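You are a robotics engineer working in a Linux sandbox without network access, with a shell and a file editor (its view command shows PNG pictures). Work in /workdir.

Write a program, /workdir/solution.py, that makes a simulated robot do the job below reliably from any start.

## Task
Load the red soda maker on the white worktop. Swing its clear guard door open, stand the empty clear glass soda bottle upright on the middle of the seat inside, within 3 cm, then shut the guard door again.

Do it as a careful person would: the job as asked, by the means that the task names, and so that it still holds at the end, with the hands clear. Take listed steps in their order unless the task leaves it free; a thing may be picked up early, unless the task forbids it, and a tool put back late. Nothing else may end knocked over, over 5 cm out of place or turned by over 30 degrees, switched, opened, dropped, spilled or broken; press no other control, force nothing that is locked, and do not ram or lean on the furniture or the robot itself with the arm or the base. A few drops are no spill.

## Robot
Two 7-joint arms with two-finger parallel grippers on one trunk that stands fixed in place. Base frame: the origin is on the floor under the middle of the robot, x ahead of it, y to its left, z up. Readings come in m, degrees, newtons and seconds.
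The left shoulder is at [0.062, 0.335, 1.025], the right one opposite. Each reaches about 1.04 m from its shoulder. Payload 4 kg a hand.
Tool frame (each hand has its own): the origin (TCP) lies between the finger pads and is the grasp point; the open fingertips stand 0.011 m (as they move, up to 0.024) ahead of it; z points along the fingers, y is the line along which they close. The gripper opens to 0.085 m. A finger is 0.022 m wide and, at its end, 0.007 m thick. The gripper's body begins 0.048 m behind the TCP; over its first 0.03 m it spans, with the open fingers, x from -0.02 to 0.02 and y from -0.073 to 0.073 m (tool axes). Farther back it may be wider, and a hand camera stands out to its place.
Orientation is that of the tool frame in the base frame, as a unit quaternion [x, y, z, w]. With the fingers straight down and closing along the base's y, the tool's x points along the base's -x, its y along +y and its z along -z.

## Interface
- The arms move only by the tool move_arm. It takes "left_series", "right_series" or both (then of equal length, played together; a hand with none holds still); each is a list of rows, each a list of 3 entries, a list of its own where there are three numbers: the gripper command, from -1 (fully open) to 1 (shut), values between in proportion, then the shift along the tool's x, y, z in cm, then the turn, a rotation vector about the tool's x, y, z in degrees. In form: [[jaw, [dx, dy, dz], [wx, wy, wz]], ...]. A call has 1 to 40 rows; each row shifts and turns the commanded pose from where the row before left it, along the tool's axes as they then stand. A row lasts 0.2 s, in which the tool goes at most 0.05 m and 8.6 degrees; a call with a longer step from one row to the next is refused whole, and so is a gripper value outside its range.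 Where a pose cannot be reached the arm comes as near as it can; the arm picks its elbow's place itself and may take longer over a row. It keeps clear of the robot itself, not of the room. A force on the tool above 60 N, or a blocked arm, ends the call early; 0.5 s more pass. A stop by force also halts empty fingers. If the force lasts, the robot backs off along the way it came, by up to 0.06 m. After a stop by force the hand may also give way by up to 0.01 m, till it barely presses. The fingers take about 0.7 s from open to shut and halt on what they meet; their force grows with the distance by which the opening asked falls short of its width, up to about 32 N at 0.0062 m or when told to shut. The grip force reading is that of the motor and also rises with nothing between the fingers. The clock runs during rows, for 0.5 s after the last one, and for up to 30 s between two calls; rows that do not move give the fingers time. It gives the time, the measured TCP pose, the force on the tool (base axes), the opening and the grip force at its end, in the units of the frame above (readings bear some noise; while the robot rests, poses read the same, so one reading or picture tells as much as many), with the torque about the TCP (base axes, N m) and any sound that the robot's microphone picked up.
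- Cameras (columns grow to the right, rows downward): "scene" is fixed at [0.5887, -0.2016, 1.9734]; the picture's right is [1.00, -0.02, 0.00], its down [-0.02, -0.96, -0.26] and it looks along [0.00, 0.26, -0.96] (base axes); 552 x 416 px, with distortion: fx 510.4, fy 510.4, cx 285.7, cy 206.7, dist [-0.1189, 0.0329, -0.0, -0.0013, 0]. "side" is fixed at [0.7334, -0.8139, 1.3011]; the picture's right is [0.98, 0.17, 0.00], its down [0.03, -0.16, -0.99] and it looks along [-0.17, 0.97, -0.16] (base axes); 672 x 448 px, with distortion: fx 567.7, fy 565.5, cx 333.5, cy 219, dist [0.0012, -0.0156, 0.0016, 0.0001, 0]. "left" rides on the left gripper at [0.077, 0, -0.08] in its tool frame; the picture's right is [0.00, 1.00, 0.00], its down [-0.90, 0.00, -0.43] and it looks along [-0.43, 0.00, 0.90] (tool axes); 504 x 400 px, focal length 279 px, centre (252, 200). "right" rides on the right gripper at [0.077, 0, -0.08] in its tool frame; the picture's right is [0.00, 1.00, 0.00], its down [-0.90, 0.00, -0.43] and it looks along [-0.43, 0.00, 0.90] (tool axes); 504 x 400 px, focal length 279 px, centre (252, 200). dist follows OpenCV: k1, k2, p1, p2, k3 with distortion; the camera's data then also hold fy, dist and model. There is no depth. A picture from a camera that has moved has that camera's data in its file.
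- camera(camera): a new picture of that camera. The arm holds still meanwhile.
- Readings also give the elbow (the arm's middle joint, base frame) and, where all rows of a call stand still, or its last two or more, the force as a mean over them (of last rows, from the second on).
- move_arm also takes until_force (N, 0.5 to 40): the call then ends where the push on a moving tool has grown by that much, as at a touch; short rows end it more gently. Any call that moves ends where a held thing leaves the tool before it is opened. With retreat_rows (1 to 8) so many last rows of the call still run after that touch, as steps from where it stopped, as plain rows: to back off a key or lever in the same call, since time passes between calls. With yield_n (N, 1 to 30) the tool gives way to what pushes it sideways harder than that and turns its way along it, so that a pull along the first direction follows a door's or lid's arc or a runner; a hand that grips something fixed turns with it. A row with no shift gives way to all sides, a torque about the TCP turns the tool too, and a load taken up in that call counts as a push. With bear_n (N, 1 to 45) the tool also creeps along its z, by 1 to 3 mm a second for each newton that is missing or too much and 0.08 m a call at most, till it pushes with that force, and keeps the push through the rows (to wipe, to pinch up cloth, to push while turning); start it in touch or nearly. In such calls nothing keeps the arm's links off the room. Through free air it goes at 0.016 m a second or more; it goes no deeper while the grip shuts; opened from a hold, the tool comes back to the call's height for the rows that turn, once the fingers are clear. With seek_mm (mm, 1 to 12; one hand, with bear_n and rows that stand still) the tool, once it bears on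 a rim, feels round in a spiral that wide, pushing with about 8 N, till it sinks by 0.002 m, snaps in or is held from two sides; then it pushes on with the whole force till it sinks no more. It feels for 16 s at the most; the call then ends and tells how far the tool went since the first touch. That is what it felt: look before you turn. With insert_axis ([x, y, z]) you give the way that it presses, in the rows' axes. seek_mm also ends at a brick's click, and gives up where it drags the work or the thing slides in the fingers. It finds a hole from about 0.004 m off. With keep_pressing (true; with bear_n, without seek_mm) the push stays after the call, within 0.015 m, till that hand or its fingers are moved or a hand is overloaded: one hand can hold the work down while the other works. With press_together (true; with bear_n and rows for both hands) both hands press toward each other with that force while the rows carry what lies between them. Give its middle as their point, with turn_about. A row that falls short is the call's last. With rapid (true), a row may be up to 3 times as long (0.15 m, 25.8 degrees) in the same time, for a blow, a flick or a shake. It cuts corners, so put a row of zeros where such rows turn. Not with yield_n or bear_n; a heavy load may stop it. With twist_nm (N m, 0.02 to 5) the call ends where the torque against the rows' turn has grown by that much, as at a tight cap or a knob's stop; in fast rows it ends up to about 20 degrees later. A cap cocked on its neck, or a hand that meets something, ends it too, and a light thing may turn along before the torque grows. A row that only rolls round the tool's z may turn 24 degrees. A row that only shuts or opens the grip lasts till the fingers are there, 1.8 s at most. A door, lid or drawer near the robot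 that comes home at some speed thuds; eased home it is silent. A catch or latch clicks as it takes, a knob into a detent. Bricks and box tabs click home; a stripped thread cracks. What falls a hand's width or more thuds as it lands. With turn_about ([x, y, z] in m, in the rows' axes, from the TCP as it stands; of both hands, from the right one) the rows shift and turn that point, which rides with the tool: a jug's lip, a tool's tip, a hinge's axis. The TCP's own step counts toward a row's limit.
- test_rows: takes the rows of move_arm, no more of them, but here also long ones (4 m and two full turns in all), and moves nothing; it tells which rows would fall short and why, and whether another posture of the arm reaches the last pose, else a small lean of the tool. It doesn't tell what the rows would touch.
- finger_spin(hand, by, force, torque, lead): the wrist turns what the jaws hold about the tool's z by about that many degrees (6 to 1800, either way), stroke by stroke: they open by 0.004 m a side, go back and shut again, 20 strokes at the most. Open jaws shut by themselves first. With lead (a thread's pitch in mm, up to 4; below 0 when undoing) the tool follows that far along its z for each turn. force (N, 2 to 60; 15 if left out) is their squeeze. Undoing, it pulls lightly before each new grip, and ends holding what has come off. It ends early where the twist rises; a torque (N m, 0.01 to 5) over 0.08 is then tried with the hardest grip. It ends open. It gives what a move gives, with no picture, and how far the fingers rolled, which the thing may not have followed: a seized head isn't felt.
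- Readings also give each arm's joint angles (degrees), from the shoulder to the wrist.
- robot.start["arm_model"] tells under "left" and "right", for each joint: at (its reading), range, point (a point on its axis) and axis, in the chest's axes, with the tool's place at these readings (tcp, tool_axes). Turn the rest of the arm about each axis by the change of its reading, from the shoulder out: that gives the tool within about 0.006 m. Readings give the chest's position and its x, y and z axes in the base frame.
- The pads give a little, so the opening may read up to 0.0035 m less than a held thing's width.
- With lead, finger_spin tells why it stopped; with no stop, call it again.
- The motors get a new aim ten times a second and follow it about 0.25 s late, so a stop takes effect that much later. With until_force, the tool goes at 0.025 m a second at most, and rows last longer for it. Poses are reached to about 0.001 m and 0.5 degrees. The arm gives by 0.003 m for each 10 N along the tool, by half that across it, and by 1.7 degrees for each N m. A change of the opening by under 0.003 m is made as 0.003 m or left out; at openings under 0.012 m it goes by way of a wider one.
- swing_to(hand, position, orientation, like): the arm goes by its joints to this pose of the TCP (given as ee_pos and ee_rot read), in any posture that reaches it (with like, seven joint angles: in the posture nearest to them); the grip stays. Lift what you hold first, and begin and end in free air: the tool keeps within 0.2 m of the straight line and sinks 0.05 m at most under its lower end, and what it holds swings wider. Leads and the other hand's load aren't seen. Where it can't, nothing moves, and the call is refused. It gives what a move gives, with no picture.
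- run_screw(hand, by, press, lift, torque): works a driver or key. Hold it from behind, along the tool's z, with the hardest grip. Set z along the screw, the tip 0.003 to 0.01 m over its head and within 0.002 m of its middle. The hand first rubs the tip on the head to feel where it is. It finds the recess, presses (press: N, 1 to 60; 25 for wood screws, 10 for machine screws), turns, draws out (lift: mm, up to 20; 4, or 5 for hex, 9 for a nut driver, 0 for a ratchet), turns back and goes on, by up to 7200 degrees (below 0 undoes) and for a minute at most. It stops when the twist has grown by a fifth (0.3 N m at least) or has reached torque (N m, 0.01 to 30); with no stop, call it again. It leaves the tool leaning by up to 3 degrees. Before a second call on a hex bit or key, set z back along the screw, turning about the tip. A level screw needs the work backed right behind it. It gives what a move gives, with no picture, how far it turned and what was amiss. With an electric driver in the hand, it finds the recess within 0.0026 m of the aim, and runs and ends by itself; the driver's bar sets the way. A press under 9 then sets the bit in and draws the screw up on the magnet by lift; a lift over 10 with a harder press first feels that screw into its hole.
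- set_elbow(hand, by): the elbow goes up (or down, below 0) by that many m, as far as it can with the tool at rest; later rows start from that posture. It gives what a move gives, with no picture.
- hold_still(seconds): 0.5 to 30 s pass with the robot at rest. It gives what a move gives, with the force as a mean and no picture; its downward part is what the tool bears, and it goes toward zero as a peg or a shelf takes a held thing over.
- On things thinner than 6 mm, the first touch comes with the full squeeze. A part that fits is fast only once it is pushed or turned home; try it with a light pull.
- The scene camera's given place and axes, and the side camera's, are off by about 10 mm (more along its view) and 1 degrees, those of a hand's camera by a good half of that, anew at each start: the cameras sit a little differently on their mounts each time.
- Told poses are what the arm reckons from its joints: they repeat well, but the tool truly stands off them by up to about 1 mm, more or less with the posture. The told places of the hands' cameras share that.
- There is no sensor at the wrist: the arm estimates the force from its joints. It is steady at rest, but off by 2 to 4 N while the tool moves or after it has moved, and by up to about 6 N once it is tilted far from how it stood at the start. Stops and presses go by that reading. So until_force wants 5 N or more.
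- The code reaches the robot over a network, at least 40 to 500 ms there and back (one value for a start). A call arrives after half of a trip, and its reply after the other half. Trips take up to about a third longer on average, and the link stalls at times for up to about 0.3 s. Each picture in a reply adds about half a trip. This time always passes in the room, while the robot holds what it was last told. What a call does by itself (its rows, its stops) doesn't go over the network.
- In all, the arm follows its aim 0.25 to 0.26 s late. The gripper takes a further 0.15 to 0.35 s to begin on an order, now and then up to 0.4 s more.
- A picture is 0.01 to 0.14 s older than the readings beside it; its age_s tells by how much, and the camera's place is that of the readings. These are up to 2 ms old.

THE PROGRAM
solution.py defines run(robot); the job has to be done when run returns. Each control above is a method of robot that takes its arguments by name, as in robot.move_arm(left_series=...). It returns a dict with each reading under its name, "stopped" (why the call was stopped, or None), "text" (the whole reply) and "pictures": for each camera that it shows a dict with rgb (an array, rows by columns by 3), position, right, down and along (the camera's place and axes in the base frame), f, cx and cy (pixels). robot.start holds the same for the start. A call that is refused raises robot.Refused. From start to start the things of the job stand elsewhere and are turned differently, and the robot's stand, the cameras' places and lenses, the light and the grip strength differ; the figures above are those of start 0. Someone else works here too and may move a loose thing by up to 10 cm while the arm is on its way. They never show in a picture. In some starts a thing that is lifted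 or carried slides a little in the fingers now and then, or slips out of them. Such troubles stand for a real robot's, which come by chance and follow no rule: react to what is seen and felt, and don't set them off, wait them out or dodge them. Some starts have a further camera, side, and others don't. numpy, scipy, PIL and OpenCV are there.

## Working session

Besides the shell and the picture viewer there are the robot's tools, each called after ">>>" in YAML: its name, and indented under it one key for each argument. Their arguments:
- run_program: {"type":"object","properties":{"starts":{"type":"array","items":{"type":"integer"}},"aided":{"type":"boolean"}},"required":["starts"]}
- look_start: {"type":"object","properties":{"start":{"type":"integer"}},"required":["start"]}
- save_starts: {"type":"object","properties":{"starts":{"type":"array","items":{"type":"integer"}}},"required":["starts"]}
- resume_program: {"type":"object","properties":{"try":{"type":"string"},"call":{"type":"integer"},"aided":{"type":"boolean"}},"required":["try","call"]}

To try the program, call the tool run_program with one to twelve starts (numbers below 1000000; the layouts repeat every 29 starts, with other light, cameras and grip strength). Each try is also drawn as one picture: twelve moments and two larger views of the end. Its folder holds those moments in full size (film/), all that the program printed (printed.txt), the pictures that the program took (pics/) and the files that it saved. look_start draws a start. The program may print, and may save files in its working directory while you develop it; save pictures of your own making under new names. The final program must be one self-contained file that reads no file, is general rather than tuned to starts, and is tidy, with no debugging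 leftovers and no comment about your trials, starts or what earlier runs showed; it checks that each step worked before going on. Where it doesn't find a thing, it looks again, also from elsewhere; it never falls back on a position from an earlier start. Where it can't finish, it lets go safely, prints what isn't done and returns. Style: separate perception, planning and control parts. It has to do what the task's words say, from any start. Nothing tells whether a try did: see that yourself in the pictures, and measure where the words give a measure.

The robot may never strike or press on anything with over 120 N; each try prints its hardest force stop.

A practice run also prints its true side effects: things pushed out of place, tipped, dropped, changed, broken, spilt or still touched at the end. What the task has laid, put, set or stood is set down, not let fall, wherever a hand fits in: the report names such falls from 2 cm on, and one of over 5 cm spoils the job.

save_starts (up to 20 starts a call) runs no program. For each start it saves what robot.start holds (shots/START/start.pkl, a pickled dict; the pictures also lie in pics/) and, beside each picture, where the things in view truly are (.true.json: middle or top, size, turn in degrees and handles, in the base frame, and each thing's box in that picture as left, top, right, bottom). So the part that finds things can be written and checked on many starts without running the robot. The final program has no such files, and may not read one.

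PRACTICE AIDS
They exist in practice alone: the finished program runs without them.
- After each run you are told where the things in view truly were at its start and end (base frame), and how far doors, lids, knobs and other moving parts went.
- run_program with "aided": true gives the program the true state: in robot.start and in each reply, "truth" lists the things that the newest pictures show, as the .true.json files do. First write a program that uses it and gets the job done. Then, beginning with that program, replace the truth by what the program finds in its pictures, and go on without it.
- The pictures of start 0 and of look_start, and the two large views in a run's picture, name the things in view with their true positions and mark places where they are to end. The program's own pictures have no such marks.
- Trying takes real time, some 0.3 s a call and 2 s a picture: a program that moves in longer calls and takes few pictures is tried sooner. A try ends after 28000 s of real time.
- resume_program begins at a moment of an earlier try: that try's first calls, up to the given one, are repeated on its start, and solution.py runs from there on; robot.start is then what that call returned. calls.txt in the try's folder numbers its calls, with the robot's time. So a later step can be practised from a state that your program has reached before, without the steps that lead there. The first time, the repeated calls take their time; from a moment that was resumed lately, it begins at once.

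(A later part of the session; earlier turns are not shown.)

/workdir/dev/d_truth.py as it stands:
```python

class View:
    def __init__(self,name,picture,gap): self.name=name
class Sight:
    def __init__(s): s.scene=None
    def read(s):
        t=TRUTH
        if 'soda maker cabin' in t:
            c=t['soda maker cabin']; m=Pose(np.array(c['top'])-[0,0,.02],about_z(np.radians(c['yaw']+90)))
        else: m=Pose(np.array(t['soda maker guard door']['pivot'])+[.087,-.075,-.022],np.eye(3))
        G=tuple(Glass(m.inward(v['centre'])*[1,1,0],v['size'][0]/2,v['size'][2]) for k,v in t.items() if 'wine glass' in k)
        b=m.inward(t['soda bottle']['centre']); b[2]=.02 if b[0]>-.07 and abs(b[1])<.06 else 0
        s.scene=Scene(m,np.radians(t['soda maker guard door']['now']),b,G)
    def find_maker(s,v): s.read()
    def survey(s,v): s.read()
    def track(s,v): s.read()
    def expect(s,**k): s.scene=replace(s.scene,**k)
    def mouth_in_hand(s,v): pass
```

```bash
cd /workdir; ls; ls dev; wc -l dev/p*.py; cat dev/build.sh
```

```text
__pycache__
dev
pics
runs
shots
solution.py
start0
view
build.sh
common.py
d_log.py
d_truth.py
fitdims.py
geo.py
holds0.pkl
holds1.pkl
kin.py
lib0.py
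m2.py
m3.py
mkholds.py
mounts.pkl
old_p2.py
old_p3.py
old_p5.py
p0_head.py
p1_shapes.py
p2_vision.py
p2a.py
p2b.py
p2c.py
p3_planning.py
p4_control.py
p5_job.py
slides.py
states.pkl
states2.pkl
sub.py
t1.py
t10.py
t11.py
t12.py
t13.py
t14.py
t15.py
t16.py
t17.py
t18.py
t19.py
t2.py
t20.py
t21.py
t3.py
t4.py
t5.py
t6.py
t7.py
t8.py
t9.py
tload.py
tplan.py
x_look.py
x_slide.py
   70 dev/p0_head.py
  133 dev/p1_shapes.py
  105 dev/p2_vision.py
  136 dev/p2a.py
  173 dev/p2b.py
  195 dev/p2c.py
  428 dev/p3_planning.py
   93 dev/p4_control.py
  264 dev/p5_job.py
 1597 total
#!/bin/bash
cd /workdir/dev
case $1 in
 truth) cat p0_head.py p1_shapes.py d_truth.py p3_planning.py p4_control.py p5_job.py d_log.py > ../solution.py;;
 log) cat p0_head.py p1_shapes.py p2a.py p2b.py p2c.py p3_planning.py p4_control.py p5_job.py d_log.py > ../solution.py;;
 final) cat p0_head.py p1_shapes.py p2a.py p2b.py p2c.py p3_planning.py p4_control.py p5_job.py | grep -v 'print(f\?"DEV' > ../solution.py;;
esac
python -m py_compile ../solution.py && wc -l ../solution.py
```

```bash
cd /workdir/dev; cat p0_head.py p1_shapes.py p2a*.py
```

```text
"""Load the soda maker: open its guard door, stand the bottle on the seat, shut the door.

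Parts: shapes (what the things look like), perception (where they are), planning (how an
arm gets there), control (moving and checking) and the job itself.

The maker's frame has its origin on the worktop under the middle of the seat, x pointing
into the cabin, y to the hinge side and z up. Lengths are in m, angles in radians.
"""
from dataclasses import dataclass, replace
from functools import cache
from itertools import product

import cv2
import numpy as np
from scipy import ndimage
from scipy.spatial.transform import Rotation

HANDS = ("left", "right")
UP = np.array([0.0, 0.0, 1.0])
DEGREE = np.pi / 180


class Trouble(Exception):
    """A step did not work out."""


class NoWay(Trouble):
    """An arm cannot get where it should."""


def other_hand(hand):
    return HANDS[1 - HANDS.index(hand)]


def norm(vectors):
    return np.linalg.norm(vectors, axis=-1)


def about_z(angle):
    c, s = np.cos(angle), np.sin(angle)
    return np.array([[c, -s, 0.0], [s, c, 0.0], [0.0, 0.0, 1.0]])


@dataclass(frozen=True)
class Pose:
    pos: np.ndarray
    rot: np.ndarray

    def outward(self, points):
        """Points of this frame, given in the parent frame."""
        return np.asarray(points) @ self.rot.T + self.pos

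    def inward(self, points):
        """Points of the parent frame, given in this frame."""
        return (np.asarray(points) - self.pos) @ self.rot

    def __matmul__(self, inner):
        return Pose(self.outward(inner.pos), self.rot @ inner.rot)

    def inverse(self):
        return Pose(-self.pos @ self.rot, self.rot.T)

    def moved(self, by):
        return Pose(self.pos + by, self.rot)

    def backed(self, distance, rise=0.0):
        return self.moved(rise * UP - distance * self.rot[:, 2])


BASE = Pose(np.zeros(3), np.eye(3))


# ------------------------------------------------------------------ shapes

DARK, LIGHT, UNKNOWN = -1, 1, 0
WORKTOP_HEIGHT = 0.91
WORKTOP_AREA = np.array([[-0.44, -0.32], [0.10, 0.46]])
GLASSWARE_AREA = np.array([[-0.43, -0.33], [-0.03, 0.44]])
SEAT_HEIGHT = 0.02
HINGE = np.array([-0.087, 0.075, 0.0])
HANDLE = np.array([-0.0355, -0.135, 0.262])

# Boxes are (low corner, high corner, shade); those of the door are measured from the hinge.
PLATE_BOX = ((-0.0994, -0.0993, 0.000), (0.137, 0.0993, 0.004), DARK)
CABIN_BOXES = (
    ((-0.075, -0.074, 0.004), (0.077, 0.074, 0.020), DARK),
    ((-0.075, 0.065, 0.020), (0.077, 0.074, 0.478), DARK),
    ((-0.075, -0.074, 0.020), (0.077, -0.065, 0.478), DARK),
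    ((0.065, -0.065, 0.020), (0.077, 0.065, 0.478), DARK),
    ((-0.075, -0.075, 0.478), (0.075, 0.075, 0.5575), DARK),
)
FRAME_BOXES = (
    ((0.000, -0.014, 0.021), (0.011, -0.001, 0.476), LIGHT),
    ((0.000, -0.1496, 0.021), (0.011, -0.1217, 0.476), LIGHT),
    ((0.000, -0.1217, 0.461), (0.011, -0.014, 0.476), LIGHT),
    ((0.000, -0.1217, 0.021), (0.011, -0.014, 0.0345), LIGHT),
)
HANDLE_BOXES = (
    ((-0.039, -0.1385, 0.210), (-0.032, -0.1315, 0.290), DARK),
    ((-0.030, -0.1385, 0.1995), (0.000, -0.1315, 0.2065), DARK),
    ((-0.030, -0.1385, 0.2895), (0.000, -0.1315, 0.2965), DARK),
)

# Solids that the robot keeps clear of are (low corner, high corner, margin).
DOOR_SOLIDS = (
    ((0.000, -0.150, 0.021), (0.011, 0.000, 0.476), 0.0),
    ((-0.041, -0.140, 0.198), (0.000, -0.130, 0.298), 0.0),
)
FITTINGS = (
    ((-0.45, -1.50, -0.91), (0.20, 0.47, 0.00), 0.005),    # counter
    ((0.178, -1.50, 0.00), (0.60, 0.60, 1.60), 0.015),     # back wall
    ((-0.50, 0.466, -0.91), (0.20, 1.10, 1.40), 0.015),    # tall cabinet
    ((-0.19, -1.50, 0.55), (0.18, -0.08, 1.40), 0.015),    # wall cupboards
    ((-0.22, -0.08, 0.58), (0.18, 0.15, 0.80), 0.015),     # clamp lever
    ((-0.14, 0.18, 0.00), (0.08, 0.38, 0.14), 0.008),      # glass polisher
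    ((-0.06, 0.24, 0.14), (0.03, 0.32, 0.30), 0.008),      # its mop
    ((0.05, -0.17, 0.00), (0.13, -0.075, 0.40), 0.010),    # gas cylinder
    ((-0.18, -0.62, 0.00), (0.15, -0.42, 0.32), 0.015),    # tap
)
LOOSE_THINGS_LAYER = ((-0.45, -0.33, 0.00), (0.10, 0.47, 0.255), 0.005)
TRUNK_SOLIDS = (
    ((-0.12, -0.46, 0.00), (0.16, 0.46, 0.75), 0.03),
    ((-0.09, -0.04, 0.75), (0.00, 0.04, 1.50), 0.03),
    ((-0.10, -0.09, 1.47), (0.05, 0.09, 1.63), 0.03),
)

HAND_CAMERA = Pose(np.array([0.077, 0.0, -0.08]), Rotation.from_euler("zy", (90, -25.5), degrees=True).as_matrix())


@dataclass(frozen=True)
class Shape:
    """A round thing of glass: its profile and the rings that show on it, as (radius, height) pairs."""
    profile: tuple
    rings: tuple


BOTTLE = Shape(((0.042, 0.006), (0.042, 0.158), (0.039, 0.178), (0.0345, 0.194), (0.0185, 0.226), (0.0185, 0.25)),
               ((0.0156, 0.25), (0.0338, 0.194)))
WINE_GLASSES = (
    Shape(((0.012, 0.090), (0.028, 0.105), (0.035, 0.122), (0.035, 0.142), (0.032, 0.168), (0.029, 0.195)),
          ((0.0287, 0.193),)),
    Shape(((0.014, 0.093), (0.032, 0.109), (0.041, 0.128), (0.043, 0.150), (0.039, 0.182), (0.033, 0.215)),
          ((0.033, 0.213),)),
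)
BOTTLE_RADIUS, BOTTLE_HEIGHT, NECK_RADIUS = 0.042, 0.25, 0.0175
LIP_RADII = (0.0145, 0.0165)


@dataclass(frozen=True)
class Glass:
    foot: np.ndarray
    radius: float
    height: float


@dataclass(frozen=True)
class Scene:
    """The maker in the base frame, its door's angle, and the glassware in the maker's frame."""
    maker: Pose
    door: float = 0.0
    bottle: np.ndarray = None
    glasses: tuple = ()


def door_frame(angle):
    return Pose(HINGE, about_z(-angle))


def on_seat(foot):
    """Whether the bottle, with its foot here, is well inside the cabin."""
    return foot is not None and -0.06 < foot[0] < 0.06 and abs(foot[1]) < 0.03


def over_seat_edge(foot):
    return foot[0] > PLATE_BOX[0][0] - BOTTLE_RADIUS and abs(foot[1]) < 0.03 and not on_seat(foot)


def fingertip(gap):
    """How far the fingertips stand ahead of the TCP at this opening."""
    return np.sqrt(0.057 ** 2 - (gap / 2 - 0.005) ** 2) - 0.032


def finger_boxes(gap):
    """For each finger, its pad and blanks that cover the links behind it, in the tool frame."""
    tip, inner = fingertip(gap) - 0.0018, gap / 2 - 0.0004
    left = (((-0.0106, inner, tip - 0.036), (0.0084, inner + 0.007, tip), DARK),
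            ((-0.011, inner + 0.007, tip - 0.036), (0.014, inner + 0.018, tip - 0.001), UNKNOWN),
            ((-0.022, inner - 0.006, -0.06), (0.022, 0.08, tip - 0.034), UNKNOWN))
    right = tuple(((lo[0], -hi[1], lo[2]), (hi[0], -lo[1], hi[2]), shade) for lo, hi, shade in left)
    return left, right


def hand_spheres(gap):
    """Rows of x, y, z and radius that cover the hand and its cameras, in the tool frame."""
    tip = fingertip(gap)
    pad = [(gap / 2 + 0.006, tip - back, 0.006) for back in (0.006, 0.018, 0.030)]
    knuckle = np.linspace((gap / 2 + 0.0255, tip - 0.051, 0.007), (0.0585 + 0.03 * gap, -0.064 - 0.25 * gap, 0.007), 5)
    side = [(x, *rest) for x in (-0.006, 0.006) for rest in (*pad, *knuckle)]
    side += [(0, gap / 2 + 0.016, tip - 0.040, 0.012), (0, 0.02, -0.078, 0.030), (-0.036, 0.015, -0.100, 0.017),
             (-0.036, 0.015, -0.120, 0.017), (0.060, 0.022, -0.155, 0.028)]
    middle = [(0.080, 0, -0.085, 0.022), (0.050, 0, -0.090, 0.025), (0, 0, -0.110, 0.040),
              (0, 0, -0.160, 0.048), (0, 0, -0.210, 0.048), (0, 0, -0.260, 0.048), (0, 0, -0.310, 0.060)]
    return np.vstack([side, np.multiply(side, (1, -1, 1, 1)), middle])


# ------------------------------------------------------------------ perception

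@dataclass(frozen=True)
class Camera:
    """A pinhole camera; the pose's axes are the picture's right, down and along."""
    pose: Pose
    focal: np.ndarray
    centre: np.ndarray

    def project(self, points):
        local = self.pose.inward(points)
        return local[..., :2] / np.maximum(local[..., 2:], 1e-3) * self.focal + self.centre

    def rays(self, pixels):
        flat = (pixels - self.centre) / self.focal
        return np.concatenate([flat, np.ones_like(flat[..., :1])], -1) @ self.pose.rot.T

    def remounted(self, error):
        return replace(self, pose=self.pose @ Pose(error[:3], Rotation.from_rotvec(error[3:]).as_matrix()))

    def within(self, frame):
        return replace(self, pose=frame.inverse() @ self.pose)


class View:
    """One undistorted picture, with the pose and opening of the hand that carried the camera, if any."""

    def __init__(self, name, picture, gap=None):
        self.name, self.gap = name, gap
        focal = np.array([picture["f"], picture.get("fy", picture["f"])])
        centre = np.array([picture["cx"], picture["cy"]]) - 0.5
        axes = Rotation.from_matrix(np.array([picture[axis] for axis in ("right", "down", "along")]).T)
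        self.told = Camera(Pose(np.array(picture["position"]), axes.as_matrix()), focal, centre)
        self.tool = self.told.pose @ HAND_CAMERA.inverse() if name in HANDS else None
        self.rgb = np.ascontiguousarray(picture["rgb"], np.float32)
        self.size = np.array(self.rgb.shape[1::-1])
        if picture.get("dist") is not None:
            matrix = np.array([[focal[0], 0, centre[0]], [0, focal[1], centre[1]], [0, 0, 1]])
            maps = cv2.initUndistortRectifyMap(matrix, np.array(picture["dist"], float), None, matrix,
                                               self.size.tolist(), cv2.CV_32FC1)
            self.rgb = cv2.remap(self.rgb, *maps, cv2.INTER_CUBIC, borderMode=cv2.BORDER_REPLICATE).clip(0, 255)
        self.red, self.green = (cv2.GaussianBlur(self.rgb[..., i], (0, 0), 0.7) for i in (0, 1))

    def shows(self, pixels, margin=1):
        return np.all((pixels >= margin) & (pixels <= self.size - 1 - margin), -1)

    def pick(self, layers, pixels, layer):
        """The values of a stack of pictures at the nearest pixels; zero outside the picture."""
        x, y = (np.clip(pixels[..., i] + 0.5, 0, self.size[i] - 1).astype(int) for i in (0, 1))
        return layers[layer, y, x] * self.shows(pixels)


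def sample(image, pixels):
    return ndimage.map_coordinates(image, [pixels[..., 1], pixels[..., 0]], order=1, mode="nearest")


def grid(*axes):
    return np.stack(np.meshgrid(*axes, indexing="ij"), -1)


def span(reach, step):
    return np.arange(-reach, reach + step / 2, step)


# Finding the maker by its colours

RED, WHITE, BLACK, NOT_RED, NOT_WHITE = range(5)


def colour_layers(view):
    red, green, blue = cv2.GaussianBlur(view.rgb, (0, 0), 1.5).transpose(2, 0, 1) + 4
    redness = np.clip((red / green - 2.0) * 2, -1, 1) * (red > 18)
    whiteness = np.minimum(np.clip((green - 105) / 30, -1, 1), np.clip((1.5 - red / blue) * 6, -1, 1))
    blackness = np.clip((70 - cv2.erode(red, np.ones((5, 5)))) / 25, -1, 1)
    return np.array([redness, whiteness, blackness, -redness, -whiteness])


def colour_marks():
    """Spots on and round the maker: place, the way that they face, colour and weight."""
    marks = []

    def mark(xs, ys, zs, facing, colour, weight):
        marks.extend((*point, *facing, colour, weight) for point in product(xs, ys, zs))

    across = (-0.055, 0.0, 0.055)
    mark(across, across, [0.558], UP, RED, 1.0)
    mark([-0.075], across, [0.49], (-1, 0, 0), RED, 1.0)
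    mark([-0.112], np.linspace(-0.08, 0.08, 5), [0.0], (-1, 0, 1), WHITE, 1.0)
    mark([-0.094], np.linspace(-0.09, 0.09, 5), [0.004], (-1, 0, 0.3), BLACK, 1.0)
    mark([-0.087], [-0.02, 0.0, 0.02], [0.15, 0.35], (-1, 0, 0), NOT_WHITE, 0.5)
    mark([-0.41, -0.30, -0.18], np.linspace(-0.28, 0.42, 6), [0.0], UP, WHITE, 0.7)
    mark([-0.48], np.linspace(-0.28, 0.35, 8), [0.0], (0.3, 0, 1), NOT_WHITE, 0.7)
    mark([-0.13], [0.20, 0.28, 0.36], [0.004], (-1, 0, 1), BLACK, 0.7)
    for side in (-1, 1):
        mark((-0.06, -0.02, 0.02), [side * 0.075], (0.04, 0.17, 0.3, 0.43, 0.53), (0, side, 0), RED, 0.7)
        mark((-0.09, -0.05, -0.01), [side * 0.09], [0.004], (0, side, 0), BLACK, 1.0)
        mark((-0.09, -0.05, -0.01), [side * 0.125], [0.0], (0, side, 0.1), WHITE, 1.0)
        mark(across, [side * 0.11], [0.558], UP, NOT_RED, 0.4)
    mark([-0.115], across, [0.558], (1, 0, 0.1), NOT_RED, 0.4)
    marks = np.array(marks)
    return marks[:, :3], marks[:, 3:6], marks[:, 6].astype(int), marks[:, 7]


def maker_at(x, y, yaw, z=WORKTOP_HEIGHT):
    return Pose(np.array([x, y, z]), about_z(yaw))


def locate_maker(views):
    """How well the maker's colours fit the pictures at best, and at what x, y and yaw."""
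    points, facing, colours, weights = colour_marks()
    layers = [colour_layers(view) for view in views]

    def scores(places, yaw):
        rot, total = about_z(yaw), np.zeros(len(places))
        spots = points @ rot.T + np.c_[places, np.full(len(places), WORKTOP_HEIGHT)][:, None]
        for view, layer in zip(views, layers):
            seen = np.sum((view.told.pose.pos - spots) * (facing @ rot.T), -1) > 0
            total += (view.pick(layer, view.told.project(spots), colours) * seen) @ weights
        return total

    def best(places, yaws):
        table = np.array([scores(places, yaw) for yaw in yaws])
        row, column = np.unravel_index(np.argmax(table), table.shape)
        return table[row, column], places[column], yaws[row]

    places = grid(np.arange(0.0, 1.25, 0.03), span(1.2, 0.03)).reshape(-1, 2)
    places = places[np.abs(norm(places) - 0.9) < 0.35]
    bearings = np.arctan2(places[:, 1], places[:, 0])
    rough = [best(places[np.abs(bearings - yaw) < 60 * DEGREE], [yaw]) for yaw in span(96, 8) * DEGREE]
    nearby = grid(span(0.04, 0.008), span(0.04, 0.008)).reshape(-1, 2)
    fine = [best(place + nearby, yaw + span(6, 1.5) * DEGREE)
            for _, place, yaw in sorted(rough, key=lambda fit: -fit[0])[:4]]
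    score, place, yaw = max(fine, key=lambda fit: fit[0])
    return (score, *place, yaw)
```

```bash
cd /workdir/dev; cat p2b.py p2c.py
```

```text
# Fitting the maker, its door and the cameras' mounts to the edges in the pictures

MAKER, DOOR, *FINGERS = range(4)


def cast(camera, pixels, solids):
    """Shade and depth of the nearest box behind each pixel; empty space counts as light."""
    rays = camera.rays(pixels)
    shade, depth = np.full(len(rays), LIGHT), np.full(len(rays), np.inf)
    for frame, parts in solids:
        start, local = frame.inward(camera.pose.pos), rays @ frame.rot + 1e-12
        for lo, hi, part_shade in parts:
            a, b = (lo - start) / local, (hi - start) / local
            enter, leave = np.minimum(a, b).max(1), np.maximum(a, b).min(1)
            hit = (enter < leave) & (enter > 0) & (enter < depth)
            shade[hit], depth[hit] = part_shade, enter[hit]
    return shade, depth


@cache
def box_edges(parts, spacing):
    """Points along the edges of boxes, and the direction of the edge at each."""
    points, directions = [], []
    for lo, hi, shade in parts:
        size = np.subtract(hi, lo)
        for axis in np.flatnonzero((size > 1.5 * spacing) & (shade != UNKNOWN)):
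            count = int(size[axis] / spacing)
            for corner in ((0, 0, 0), (0, 0, 1), (0, 1, 0), (0, 1, 1)):
                shares = np.tile(np.roll(corner, axis), (count, 1)).astype(float)
                shares[:, axis] = (np.arange(count) + 0.5) / count
                points.append(lo + shares * size)
                directions.append(np.tile(np.eye(3)[axis], (count, 1)))
    return np.vstack(points), np.vstack(directions)


def visible_edges(view, camera, solids, which, spacing=0.010):
    """Edge points of one solid that part dark from light: its points, their pixels, normals toward the light."""
    frame, parts = solids[which]
    body, handle = [part for part in parts if part not in HANDLE_BOXES], [part for part in parts if part in HANDLE_BOXES]
    sets = [box_edges(tuple(some), step) for some, step in ((body, spacing), (handle, 0.004)) if some]
    points, directions = map(np.vstack, zip(*sets))
    pixels = camera.project(frame.outward(points))
    along = camera.project(frame.outward(points + 1e-3 * directions)) - pixels
    normals = along[:, ::-1] * (1, -1) / (norm(along)[:, None] + 1e-12)
    shade_ahead, depth_ahead = cast(camera, pixels + 0.1 * normals, solids)
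    shade_behind, depth_behind = cast(camera, pixels - 0.1 * normals, solids)
    depth = camera.pose.inward(frame.outward(points))[:, 2]
    keep = (shade_ahead * shade_behind < 0) & (np.minimum(depth_ahead, depth_behind) > depth - 0.006)
    keep &= view.shows(pixels, 4)
    return points[keep], pixels[keep], (normals * shade_ahead[:, None])[keep]


def contrast_along(view, pixels, normals, width=1.0):
    dark, light = sample(view.green, pixels - width * normals), sample(view.green, pixels + width * normals)
    return (light - dark) / (light + dark + 30)


def edge_offsets(image, pixels, normals, reach):
    """Offset along each normal to the likeliest step from dark to light, and that step's contrast."""
    steps = span(reach + 1.0, 0.5)
    profile = sample(image, pixels[:, None] + steps[:, None] * normals[:, None])
    rise = profile[:, 2:] - profile[:, :-2]
    contrast = (rise / (profile[:, 2:] + profile[:, :-2] + 30))[:, 1:-1]
    steps, before, here, after = steps[2:-2], rise[:, :-2], rise[:, 1:-1], rise[:, 2:]
    contrast = np.where((here >= before) & (here > after), contrast, 0)
    best = np.argmax(np.minimum(contrast, 0.12) * np.exp(-0.7 * (steps / reach) ** 2), 1)
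    before, here, after, contrast = (a[np.arange(len(best)), best] for a in (before, here, after, contrast))
    shift = 0.25 * (after - before) / np.maximum(2 * here - before - after, 1e-6)
    return steps[best] + np.clip(shift, -0.5, 0.5), contrast


def common_shift(view, pixels, normals, reach):
    """The shift in the picture that lays most of these edges on real ones."""
    shifts = grid(span(reach, 1.5), span(reach, 1.5)).reshape(-1, 2)
    contrast = contrast_along(view, pixels + shifts[:, None], normals, 1.5)
    return shifts[np.argmax(np.clip(contrast, -0.2, 0.2).sum(1))]


def mount_shift(views):
    """How far a hand's camera sits off its told place, judged by where it sees the open fingers."""
    shifts = grid(span(0.015, 0.001), span(0.015, 0.001), span(0.027, 0.0015)).reshape(-1, 3)
    scores = -norm(shifts * (20, 20, 10))
    for view, which in product(views, range(2)):
        solids = [(view.tool, finger) for finger in finger_boxes(view.gap)]
        points, _, normals = visible_edges(view, view.told, solids, which, 0.003)
        pixels = view.told.project(view.tool.outward(points) - shifts[:, None] @ view.told.pose.rot.T)
        scores += np.clip(contrast_along(view, pixels, normals, 1.5), -0.2, 0.2).sum(1)
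    return shifts[np.argmax(scores)]


class MakerFit:
    """A Kalman filter over the maker's x, y, z and yaw, the door's angle and six errors for each camera's mount."""
    MAKER_SPREAD, DOOR_SPREAD = (0.015, 0.015, 0.002, 2.5 * DEGREE), 3 * DEGREE
    DRIFT = (0.0007, 0.0007, 0.0005, 0.1 * DEGREE, 0.3 * DEGREE)
    HAND_MOUNT_SPREAD = (0.003,) * 3 + (0.55 * DEGREE,) * 3
    FIXED_MOUNT_SPREAD = (0.010, 0.010, 0.020) + (1.0 * DEGREE,) * 3

    def __init__(self, shifts, x, y, yaw):
        """Start from a rough place of the maker and a rough shift of each camera, by its name."""
        self.slots = {name: np.arange(5 + 6 * i, 11 + 6 * i) for i, name in enumerate(shifts)}
        self.state = np.r_[x, y, WORKTOP_HEIGHT, yaw, 0.0, np.ravel([(*shift, 0, 0, 0) for shift in shifts.values()])]
        mounts = [self.HAND_MOUNT_SPREAD if name in HANDS else self.FIXED_MOUNT_SPREAD for name in shifts]
        self.covariance = np.diag(np.r_[self.MAKER_SPREAD, self.DOOR_SPREAD, np.ravel(mounts)] ** 2)
        self.aligned = set()

    @property
    def maker(self):
        return maker_at(*self.state[[0, 1, 3, 2]])

    @property
    def door(self):
        return self.state[4]

    def reset_door(self, angle):
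        self.state[4] = angle
        self.covariance[4, :] = self.covariance[:, 4] = 0
        self.covariance[4, 4] = self.DOOR_SPREAD ** 2

    def camera(self, view):
        return view.told.remounted(self.state[self.slots[view.name]])

    def stage(self, view, state):
        """The camera and the solids in its view, were the state like this."""
        maker = maker_at(*state[[0, 1, 3, 2]])
        solids = [(maker, (PLATE_BOX, *CABIN_BOXES)), (maker @ door_frame(state[4]), FRAME_BOXES + HANDLE_BOXES)]
        if view.tool is not None:
            solids += [(view.tool, finger) for finger in finger_boxes(view.gap)]
        return view.told.remounted(state[self.slots[view.name]]), solids

    def evidence(self, view, state, which, reach, search):
        """The information and its pull on the state that one solid's edges give, and the share that was found."""
        camera, solids = self.stage(view, state)
        points, pixels, normals = visible_edges(view, camera, solids, which, 0.003 if which in FINGERS else 0.010)
        if len(points) < 8:
            return 0.0, 0.0, 0
        shift = common_shift(view, pixels, normals, search) if search else np.zeros(2)
        offsets, contrast = edge_offsets(view.green, pixels + shift, normals, reach)
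        weights = (contrast > 0.035) / (1 + (offsets / (0.35 * reach)) ** 2) ** 2
        slopes = np.zeros((len(points), len(state)))
        for i in (*range(5), *self.slots[view.name]):
            camera, solids = self.stage(view, state + 1e-5 * np.eye(len(state))[i])
            slopes[:, i] = np.sum((camera.project(solids[which][0].outward(points)) - pixels) * normals, 1) / 1e-5
        blur = 0.5 + 0.0006 * camera.focal[0] / camera.pose.inward(solids[which][0].outward(points))[:, 2]
        weighted = slopes.T * weights / blur ** 2 * min(1, 25 / len(points))
        return weighted @ slopes, weighted @ (offsets + normals @ shift), weights.sum()

    def update(self, views):
        """Take in views of one moment; tells how many edge points bore the fit out."""
        prior = np.linalg.inv(self.covariance + np.diag(np.r_[self.DRIFT, np.zeros(len(self.state) - 5)] ** 2))
        state = self.state
        for search, reach in ((21, 4), (0, 6), (0, 4), (0, 3), (0, 2), (0, 2)):
            information, pull, found = prior.copy(), prior @ (self.state - state), 0
            for view, which in product(views, (MAKER, DOOR, *FINGERS)):
                rough = search if view.name not in self.aligned else 0
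                if (which in FINGERS and (view.gap or 0) < 0.08) or (which == DOOR and rough):
                    continue
                more, push, count = self.evidence(view, state, which, reach, rough * (which == MAKER))
                information, pull, found = information + more, pull + push, found + count * (which not in FINGERS)
            state = state + np.linalg.solve(information, pull)
        self.state, self.covariance = state, np.linalg.inv(information)
        self.aligned |= {view.name for view in views}
        return found

    def door_scores(self, views, angles):
        """How well the door's edges are borne out at each of these angles."""
        scores = np.zeros(len(angles))
        for view, (i, angle) in product(views, enumerate(angles)):
            camera, solids = self.stage(view, np.r_[self.state[:4], angle, self.state[5:]])
            _, pixels, normals = visible_edges(view, camera, solids, DOOR)
            scores[i] += np.sum(np.clip(contrast_along(view, pixels, normals, 1.5), -0.03, 0.15) - 0.04)
        return scores


# Finding glassware by the dark lines of its outline

DIRECTIONS = 12


def line_layers(view):
    """For each direction, how much each pixel looks like a dark line that runs that way, from -1 to 1."""
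    image = cv2.GaussianBlur(np.log(view.rgb.mean(2) + 30), (0, 0), 1.2)
    xx, xy, yy, x, y = (cv2.Sobel(image, cv2.CV_32F, *order) for order in ((2, 0), (1, 1), (0, 2), (1, 0), (0, 1)))
    angles = np.arange(DIRECTIONS, dtype=np.float32)[:, None, None] * np.pi / DIRECTIONS
    bends = np.sin(angles) ** 2 * xx - np.sin(2 * angles) * xy + np.cos(angles) ** 2 * yy
    energy = cv2.GaussianBlur((bends ** 2).mean(0) + 0.05 * (x ** 2 + y ** 2), (0, 0), 3)
    return np.tanh(bends / np.sqrt(energy + 4 * np.percentile(energy, 25) + 1e-9) / 2)


def circle(radius, height, angles):
    return np.stack(np.broadcast_arrays(radius * np.cos(angles), radius * np.sin(angles), height), -1)


def outline(eye, feet, shape):
    """Chains of points along the rings and the silhouette of a shape at these places, each with its weights."""
    chains = [(circle(*ring, np.linspace(0, 2 * np.pi, 21)), 1.0) for ring in shape.rings]
    radii, heights = np.transpose(shape.profile)
    z = np.linspace(heights[0], heights[-1], int(np.ptp(heights) / 0.012))
    r = np.interp(z, heights, radii) - 0.0015
    x, y, above = (eye - feet).T[..., None]
    cosine = (r + np.gradient(r, z) * (above - z)) / np.hypot(x, y)
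    shown = np.abs(cosine) < 1
    for side in (-1, 1):
        angles = np.arctan2(y, x) + side * np.arccos(np.clip(cosine, -1, 1))
        chains.append((circle(r, z, angles), 0.4 * (shown[:, 1:] & shown[:, :-1])))
    return [(feet[:, None] + points, weights) for points, weights in chains]


def outline_scores(view, camera, feet, shape):
    """How surely dark lines lie along the outline of a shape at each of these places."""
    layers, total, spread = line_layers(view), 0, 1
    for points, weights in outline(camera.pose.pos, feet, shape):
        pixels = camera.project(points)
        strokes = np.diff(pixels, axis=1)
        direction = np.round(np.arctan2(strokes[..., 1], strokes[..., 0]) * DIRECTIONS / np.pi).astype(int)
        weights = weights * np.minimum(norm(strokes), 4)
        total += np.sum(view.pick(layers, pixels[:, 1:] - strokes / 2, direction % DIRECTIONS) * weights, 1)
        spread += np.sum(weights ** 2, 1) / 3
    return total / np.sqrt(spread)


# Finding the bottle's mouth, which shows as a thick dark ring from close by

def mouth_rings(radii, lean, count):
    """Points round the mouth's middle, ring by ring, for a bottle that leans along x."""
    rings = circle(np.array(radii)[:, None], 0.0, np.arange(count) * 2 * np.pi / count)
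    return rings @ Rotation.from_rotvec((0, lean, 0)).as_matrix().T


def mouth_scores(view, camera, centres, lean=0.0):
    """How surely a ring that is darker than both its sides lies round each of the centres, from -1 to 1."""
    rings = mouth_rings(np.mean(LIP_RADII) + span(0.003, 0.003), lean, 32)
    pixels = camera.project(centres[:, None, None] + rings)
    inside, band, outside = sample(view.red, pixels).swapaxes(0, 1)
    sides = np.minimum(inside, outside)
    return np.mean(np.tanh(10 * (sides - band) / (sides + band + 20)) * view.shows(pixels[:, 1]), -1)


def refine_mouth(view, camera, guess, spread):
    """Fit the mouth's x, y, z and lean to the ring's edges, from a guess that is as unsure as the spread."""
    def edges(state):
        return camera.project(state[:3] + mouth_rings(LIP_RADII, state[3], 64))

    state, prior = guess, np.diag(np.power(spread, -2.0))
    for reach in (3, 3, 2, 2):
        pixels = edges(state)
        normals = (np.roll(pixels, 1, 1) - np.roll(pixels, -1, 1))[..., ::-1] * (1, -1)
        normals *= np.sign(np.sum(normals * (pixels - pixels[::-1]), -1, keepdims=True)) / norm(normals)[..., None]
        slopes = np.array([np.sum((edges(state + step) - pixels) * normals, -1).ravel() for step in 1e-5 * np.eye(4)]) / 1e-5
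        offsets, contrast = edge_offsets(view.red, pixels.reshape(-1, 2), normals.reshape(-1, 2), reach)
        weighted = slopes * (contrast > 0.035) / (1 + (offsets / (0.35 * reach)) ** 2) ** 2
        state = state + np.linalg.solve(weighted @ slopes.T + prior, weighted @ offsets + prior @ (guess - state))
    return state


def standing_places(places):
    """Those of the places at which the bottle can stand, with the height of what it stands on."""
    x, y = places[:, 0], places[:, 1]
    seat = (x > -0.06) & (x < 0.03) & (np.abs(y) < 0.025)
    by_maker = (x > PLATE_BOX[0][0] - 0.015) & (np.abs(y) < PLATE_BOX[1][1] + 0.015)
    return np.c_[x, y, SEAT_HEIGHT * seat][seat | ~by_maker]


class Sight:
    """What is known of the scene, kept up to date from pictures."""
    MAKER_SURE, EDGES_SURE, BOTTLE_SURE, GLASS_SURE, MOUTH_SURE = 25, 100, 3.0, 3.0, 0.28

    def __init__(self):
        self.fit, self.scene, self.seen = None, None, []

    def find_maker(self, views):
        """Find the maker anew; tells whether it was found."""
        self.seen += views
        score, x, y, yaw = locate_maker(views)
        shifts = {view.name: np.zeros(3) for view in views}
        shifts.update({hand: mount_shift([view for view in self.seen if view.name == hand]) for hand in HANDS})
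        fits = [MakerFit(shifts, x, y, yaw + turn) for turn in span(8, 4) * DEGREE]
        edges = [fit.update(views) for fit in fits]
        print("DEV maker", round(score), np.round(edges), np.round(fits[np.argmax(edges)].state[:5], 4), [np.round(1000 * shifts[h]) for h in HANDS])
        if score < self.MAKER_SURE or max(edges) < self.EDGES_SURE:
            return False
        self.fit = fits[np.argmax(edges)]
        self.scene = Scene(self.fit.maker, self.fit.door)
        return True

    def track(self, views):
        edges = self.fit.update(views)
        self.scene = replace(self.scene, maker=self.fit.maker, door=self.fit.door)
        print("DEV track", views[0].name, round(edges), np.round(self.fit.state[:3], 4), np.round(np.degrees(self.fit.state[3:5]), 1))

    def expect_door(self, angle):
        self.fit.reset_door(angle)
        self.scene = replace(self.scene, door=angle)

    def find_door(self, views):
        angles = np.arange(0, 111, 2) * DEGREE
        self.expect_door(angles[np.argmax(self.fit.door_scores(views, angles))])
        self.track(views)

    def best_place(self, views, shape, taken):
        """The likeliest place for a shape on the worktop, away from those taken; its score and its best rival's."""
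        places = grid(*[np.arange(lo, hi, 0.003) for lo, hi in GLASSWARE_AREA.T], [0.0])[:, :, 0]
        total = 0
        for view in views:
            scores = outline_scores(view, self.fit.camera(view).within(self.scene.maker), places.reshape(-1, 3), shape)
            total += ndimage.maximum_filter(scores.reshape(places.shape[:2]), 5)
        total = ndimage.gaussian_filter(total, 1.0) / np.sqrt(len(views))
        total[(places[..., 0] > PLATE_BOX[0][0] - 0.015) & (places[..., 1] > PLATE_BOX[0][1] - 0.015)] = 0
        for foot in taken:
            total[norm(places - foot) < 0.06] = 0
        place = places.reshape(-1, 3)[np.argmax(total)]
        return place, total.max(), total[norm(places - place) > 0.06].max()

    def find_glassware(self, views):
        """Find the bottle and the glasses on the worktop in views from above; tells whether the bottle is sure."""
        bottle, score, rival = self.best_place(views, BOTTLE, ())
        print("DEV bottle", np.round(bottle, 3), round(score, 1), round(rival, 1))
        sure = score > max(self.BOTTLE_SURE, 1.25 * rival)
        taken, glasses = [bottle], []
        for shape in WINE_GLASSES:
            foot, score, rival = self.best_place(views, shape, taken)
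            print("DEV glass", np.round(foot, 3), round(score, 1), round(rival, 1))
            if score > self.GLASS_SURE:
                taken.append(foot)
                glasses.append(Glass(foot, *np.max(shape.profile, 0)))
        self.scene = replace(self.scene, bottle=bottle if sure else self.scene.bottle, glasses=tuple(glasses))
        return sure

    def expect_bottle(self, foot):
        self.scene = replace(self.scene, bottle=foot)

    def spot_bottle(self, view, surely=False):
        """Look for the standing bottle's mouth round where it was; tells whether it was seen."""
        camera = self.fit.camera(view).within(self.scene.maker)
        around = grid(span(0.12, 0.0015), span(0.12, 0.0015), [0.0]).reshape(-1, 3)
        mouths = standing_places(self.scene.bottle + around) + BOTTLE_HEIGHT * UP
        scores = mouth_scores(view, camera, mouths) * (np.abs(norm(mouths - camera.pose.pos) - 0.2) < 0.13)
        scores += 0.12 * np.exp(-(norm((mouths - self.scene.bottle)[:, :2]) / 0.015) ** 2)
        print("DEV mouth", round(scores.max(), 2), np.round(mouths[np.argmax(scores)], 4))
        if scores.max() < self.MOUTH_SURE * (1.6 if surely else 1):
            return False
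        mouth = refine_mouth(view, camera, np.r_[mouths[np.argmax(scores)], 0.0], (0.003, 0.003, 1e-6, 1e-6))[:3]
        self.expect_bottle(np.r_[mouth[:2], round(mouth[2] - BOTTLE_HEIGHT, 3)])
        return True

    def mouth_in_hand(self, view, at_first=None):
        """How far the held bottle's mouth is ahead of, beside and above the TCP, and how it leans; or None.

        With nothing known at first, the bottle still stands; later it may have slid down and swung about the pads.
        """
        across = -view.tool.rot[:, 1]
        level = Pose(view.tool.pos, about_z(np.arctan2(-across[0], across[1])))
        camera = self.fit.camera(view).within(level)
        if at_first is None:
            height = level.inward(self.scene.maker.outward(self.scene.bottle))[2] + BOTTLE_HEIGHT
            choices, spread = (0.012 + span(0.015, 0.0007), span(0.003, 0.001), [height], [0.0]), (2e-3, 2e-3, 1e-6, 1e-6)
        else:
            x, y, z, _ = at_first
            choices = ([x], y + span(0.001, 0.001), z - np.arange(-0.004, 0.026, 0.0005), span(12, 1.5) * DEGREE)
            spread = (1e-6, 0.001, 0.003, 3 * DEGREE)
        states = grid(*choices).reshape(-1, len(choices[3]), 4)
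        scores = np.transpose([mouth_scores(view, camera, states[:, i, :3], lean) for i, lean in enumerate(choices[3])])
        if scores.max() < self.MOUTH_SURE:
            return None
        mouth = refine_mouth(view, camera, states.reshape(-1, 4)[np.argmax(scores)], spread)
        print("DEV hold", round(scores.max(), 2), np.round(mouth[:3] * 1000, 1), round(np.degrees(mouth[3]), 1))
        return mouth
```

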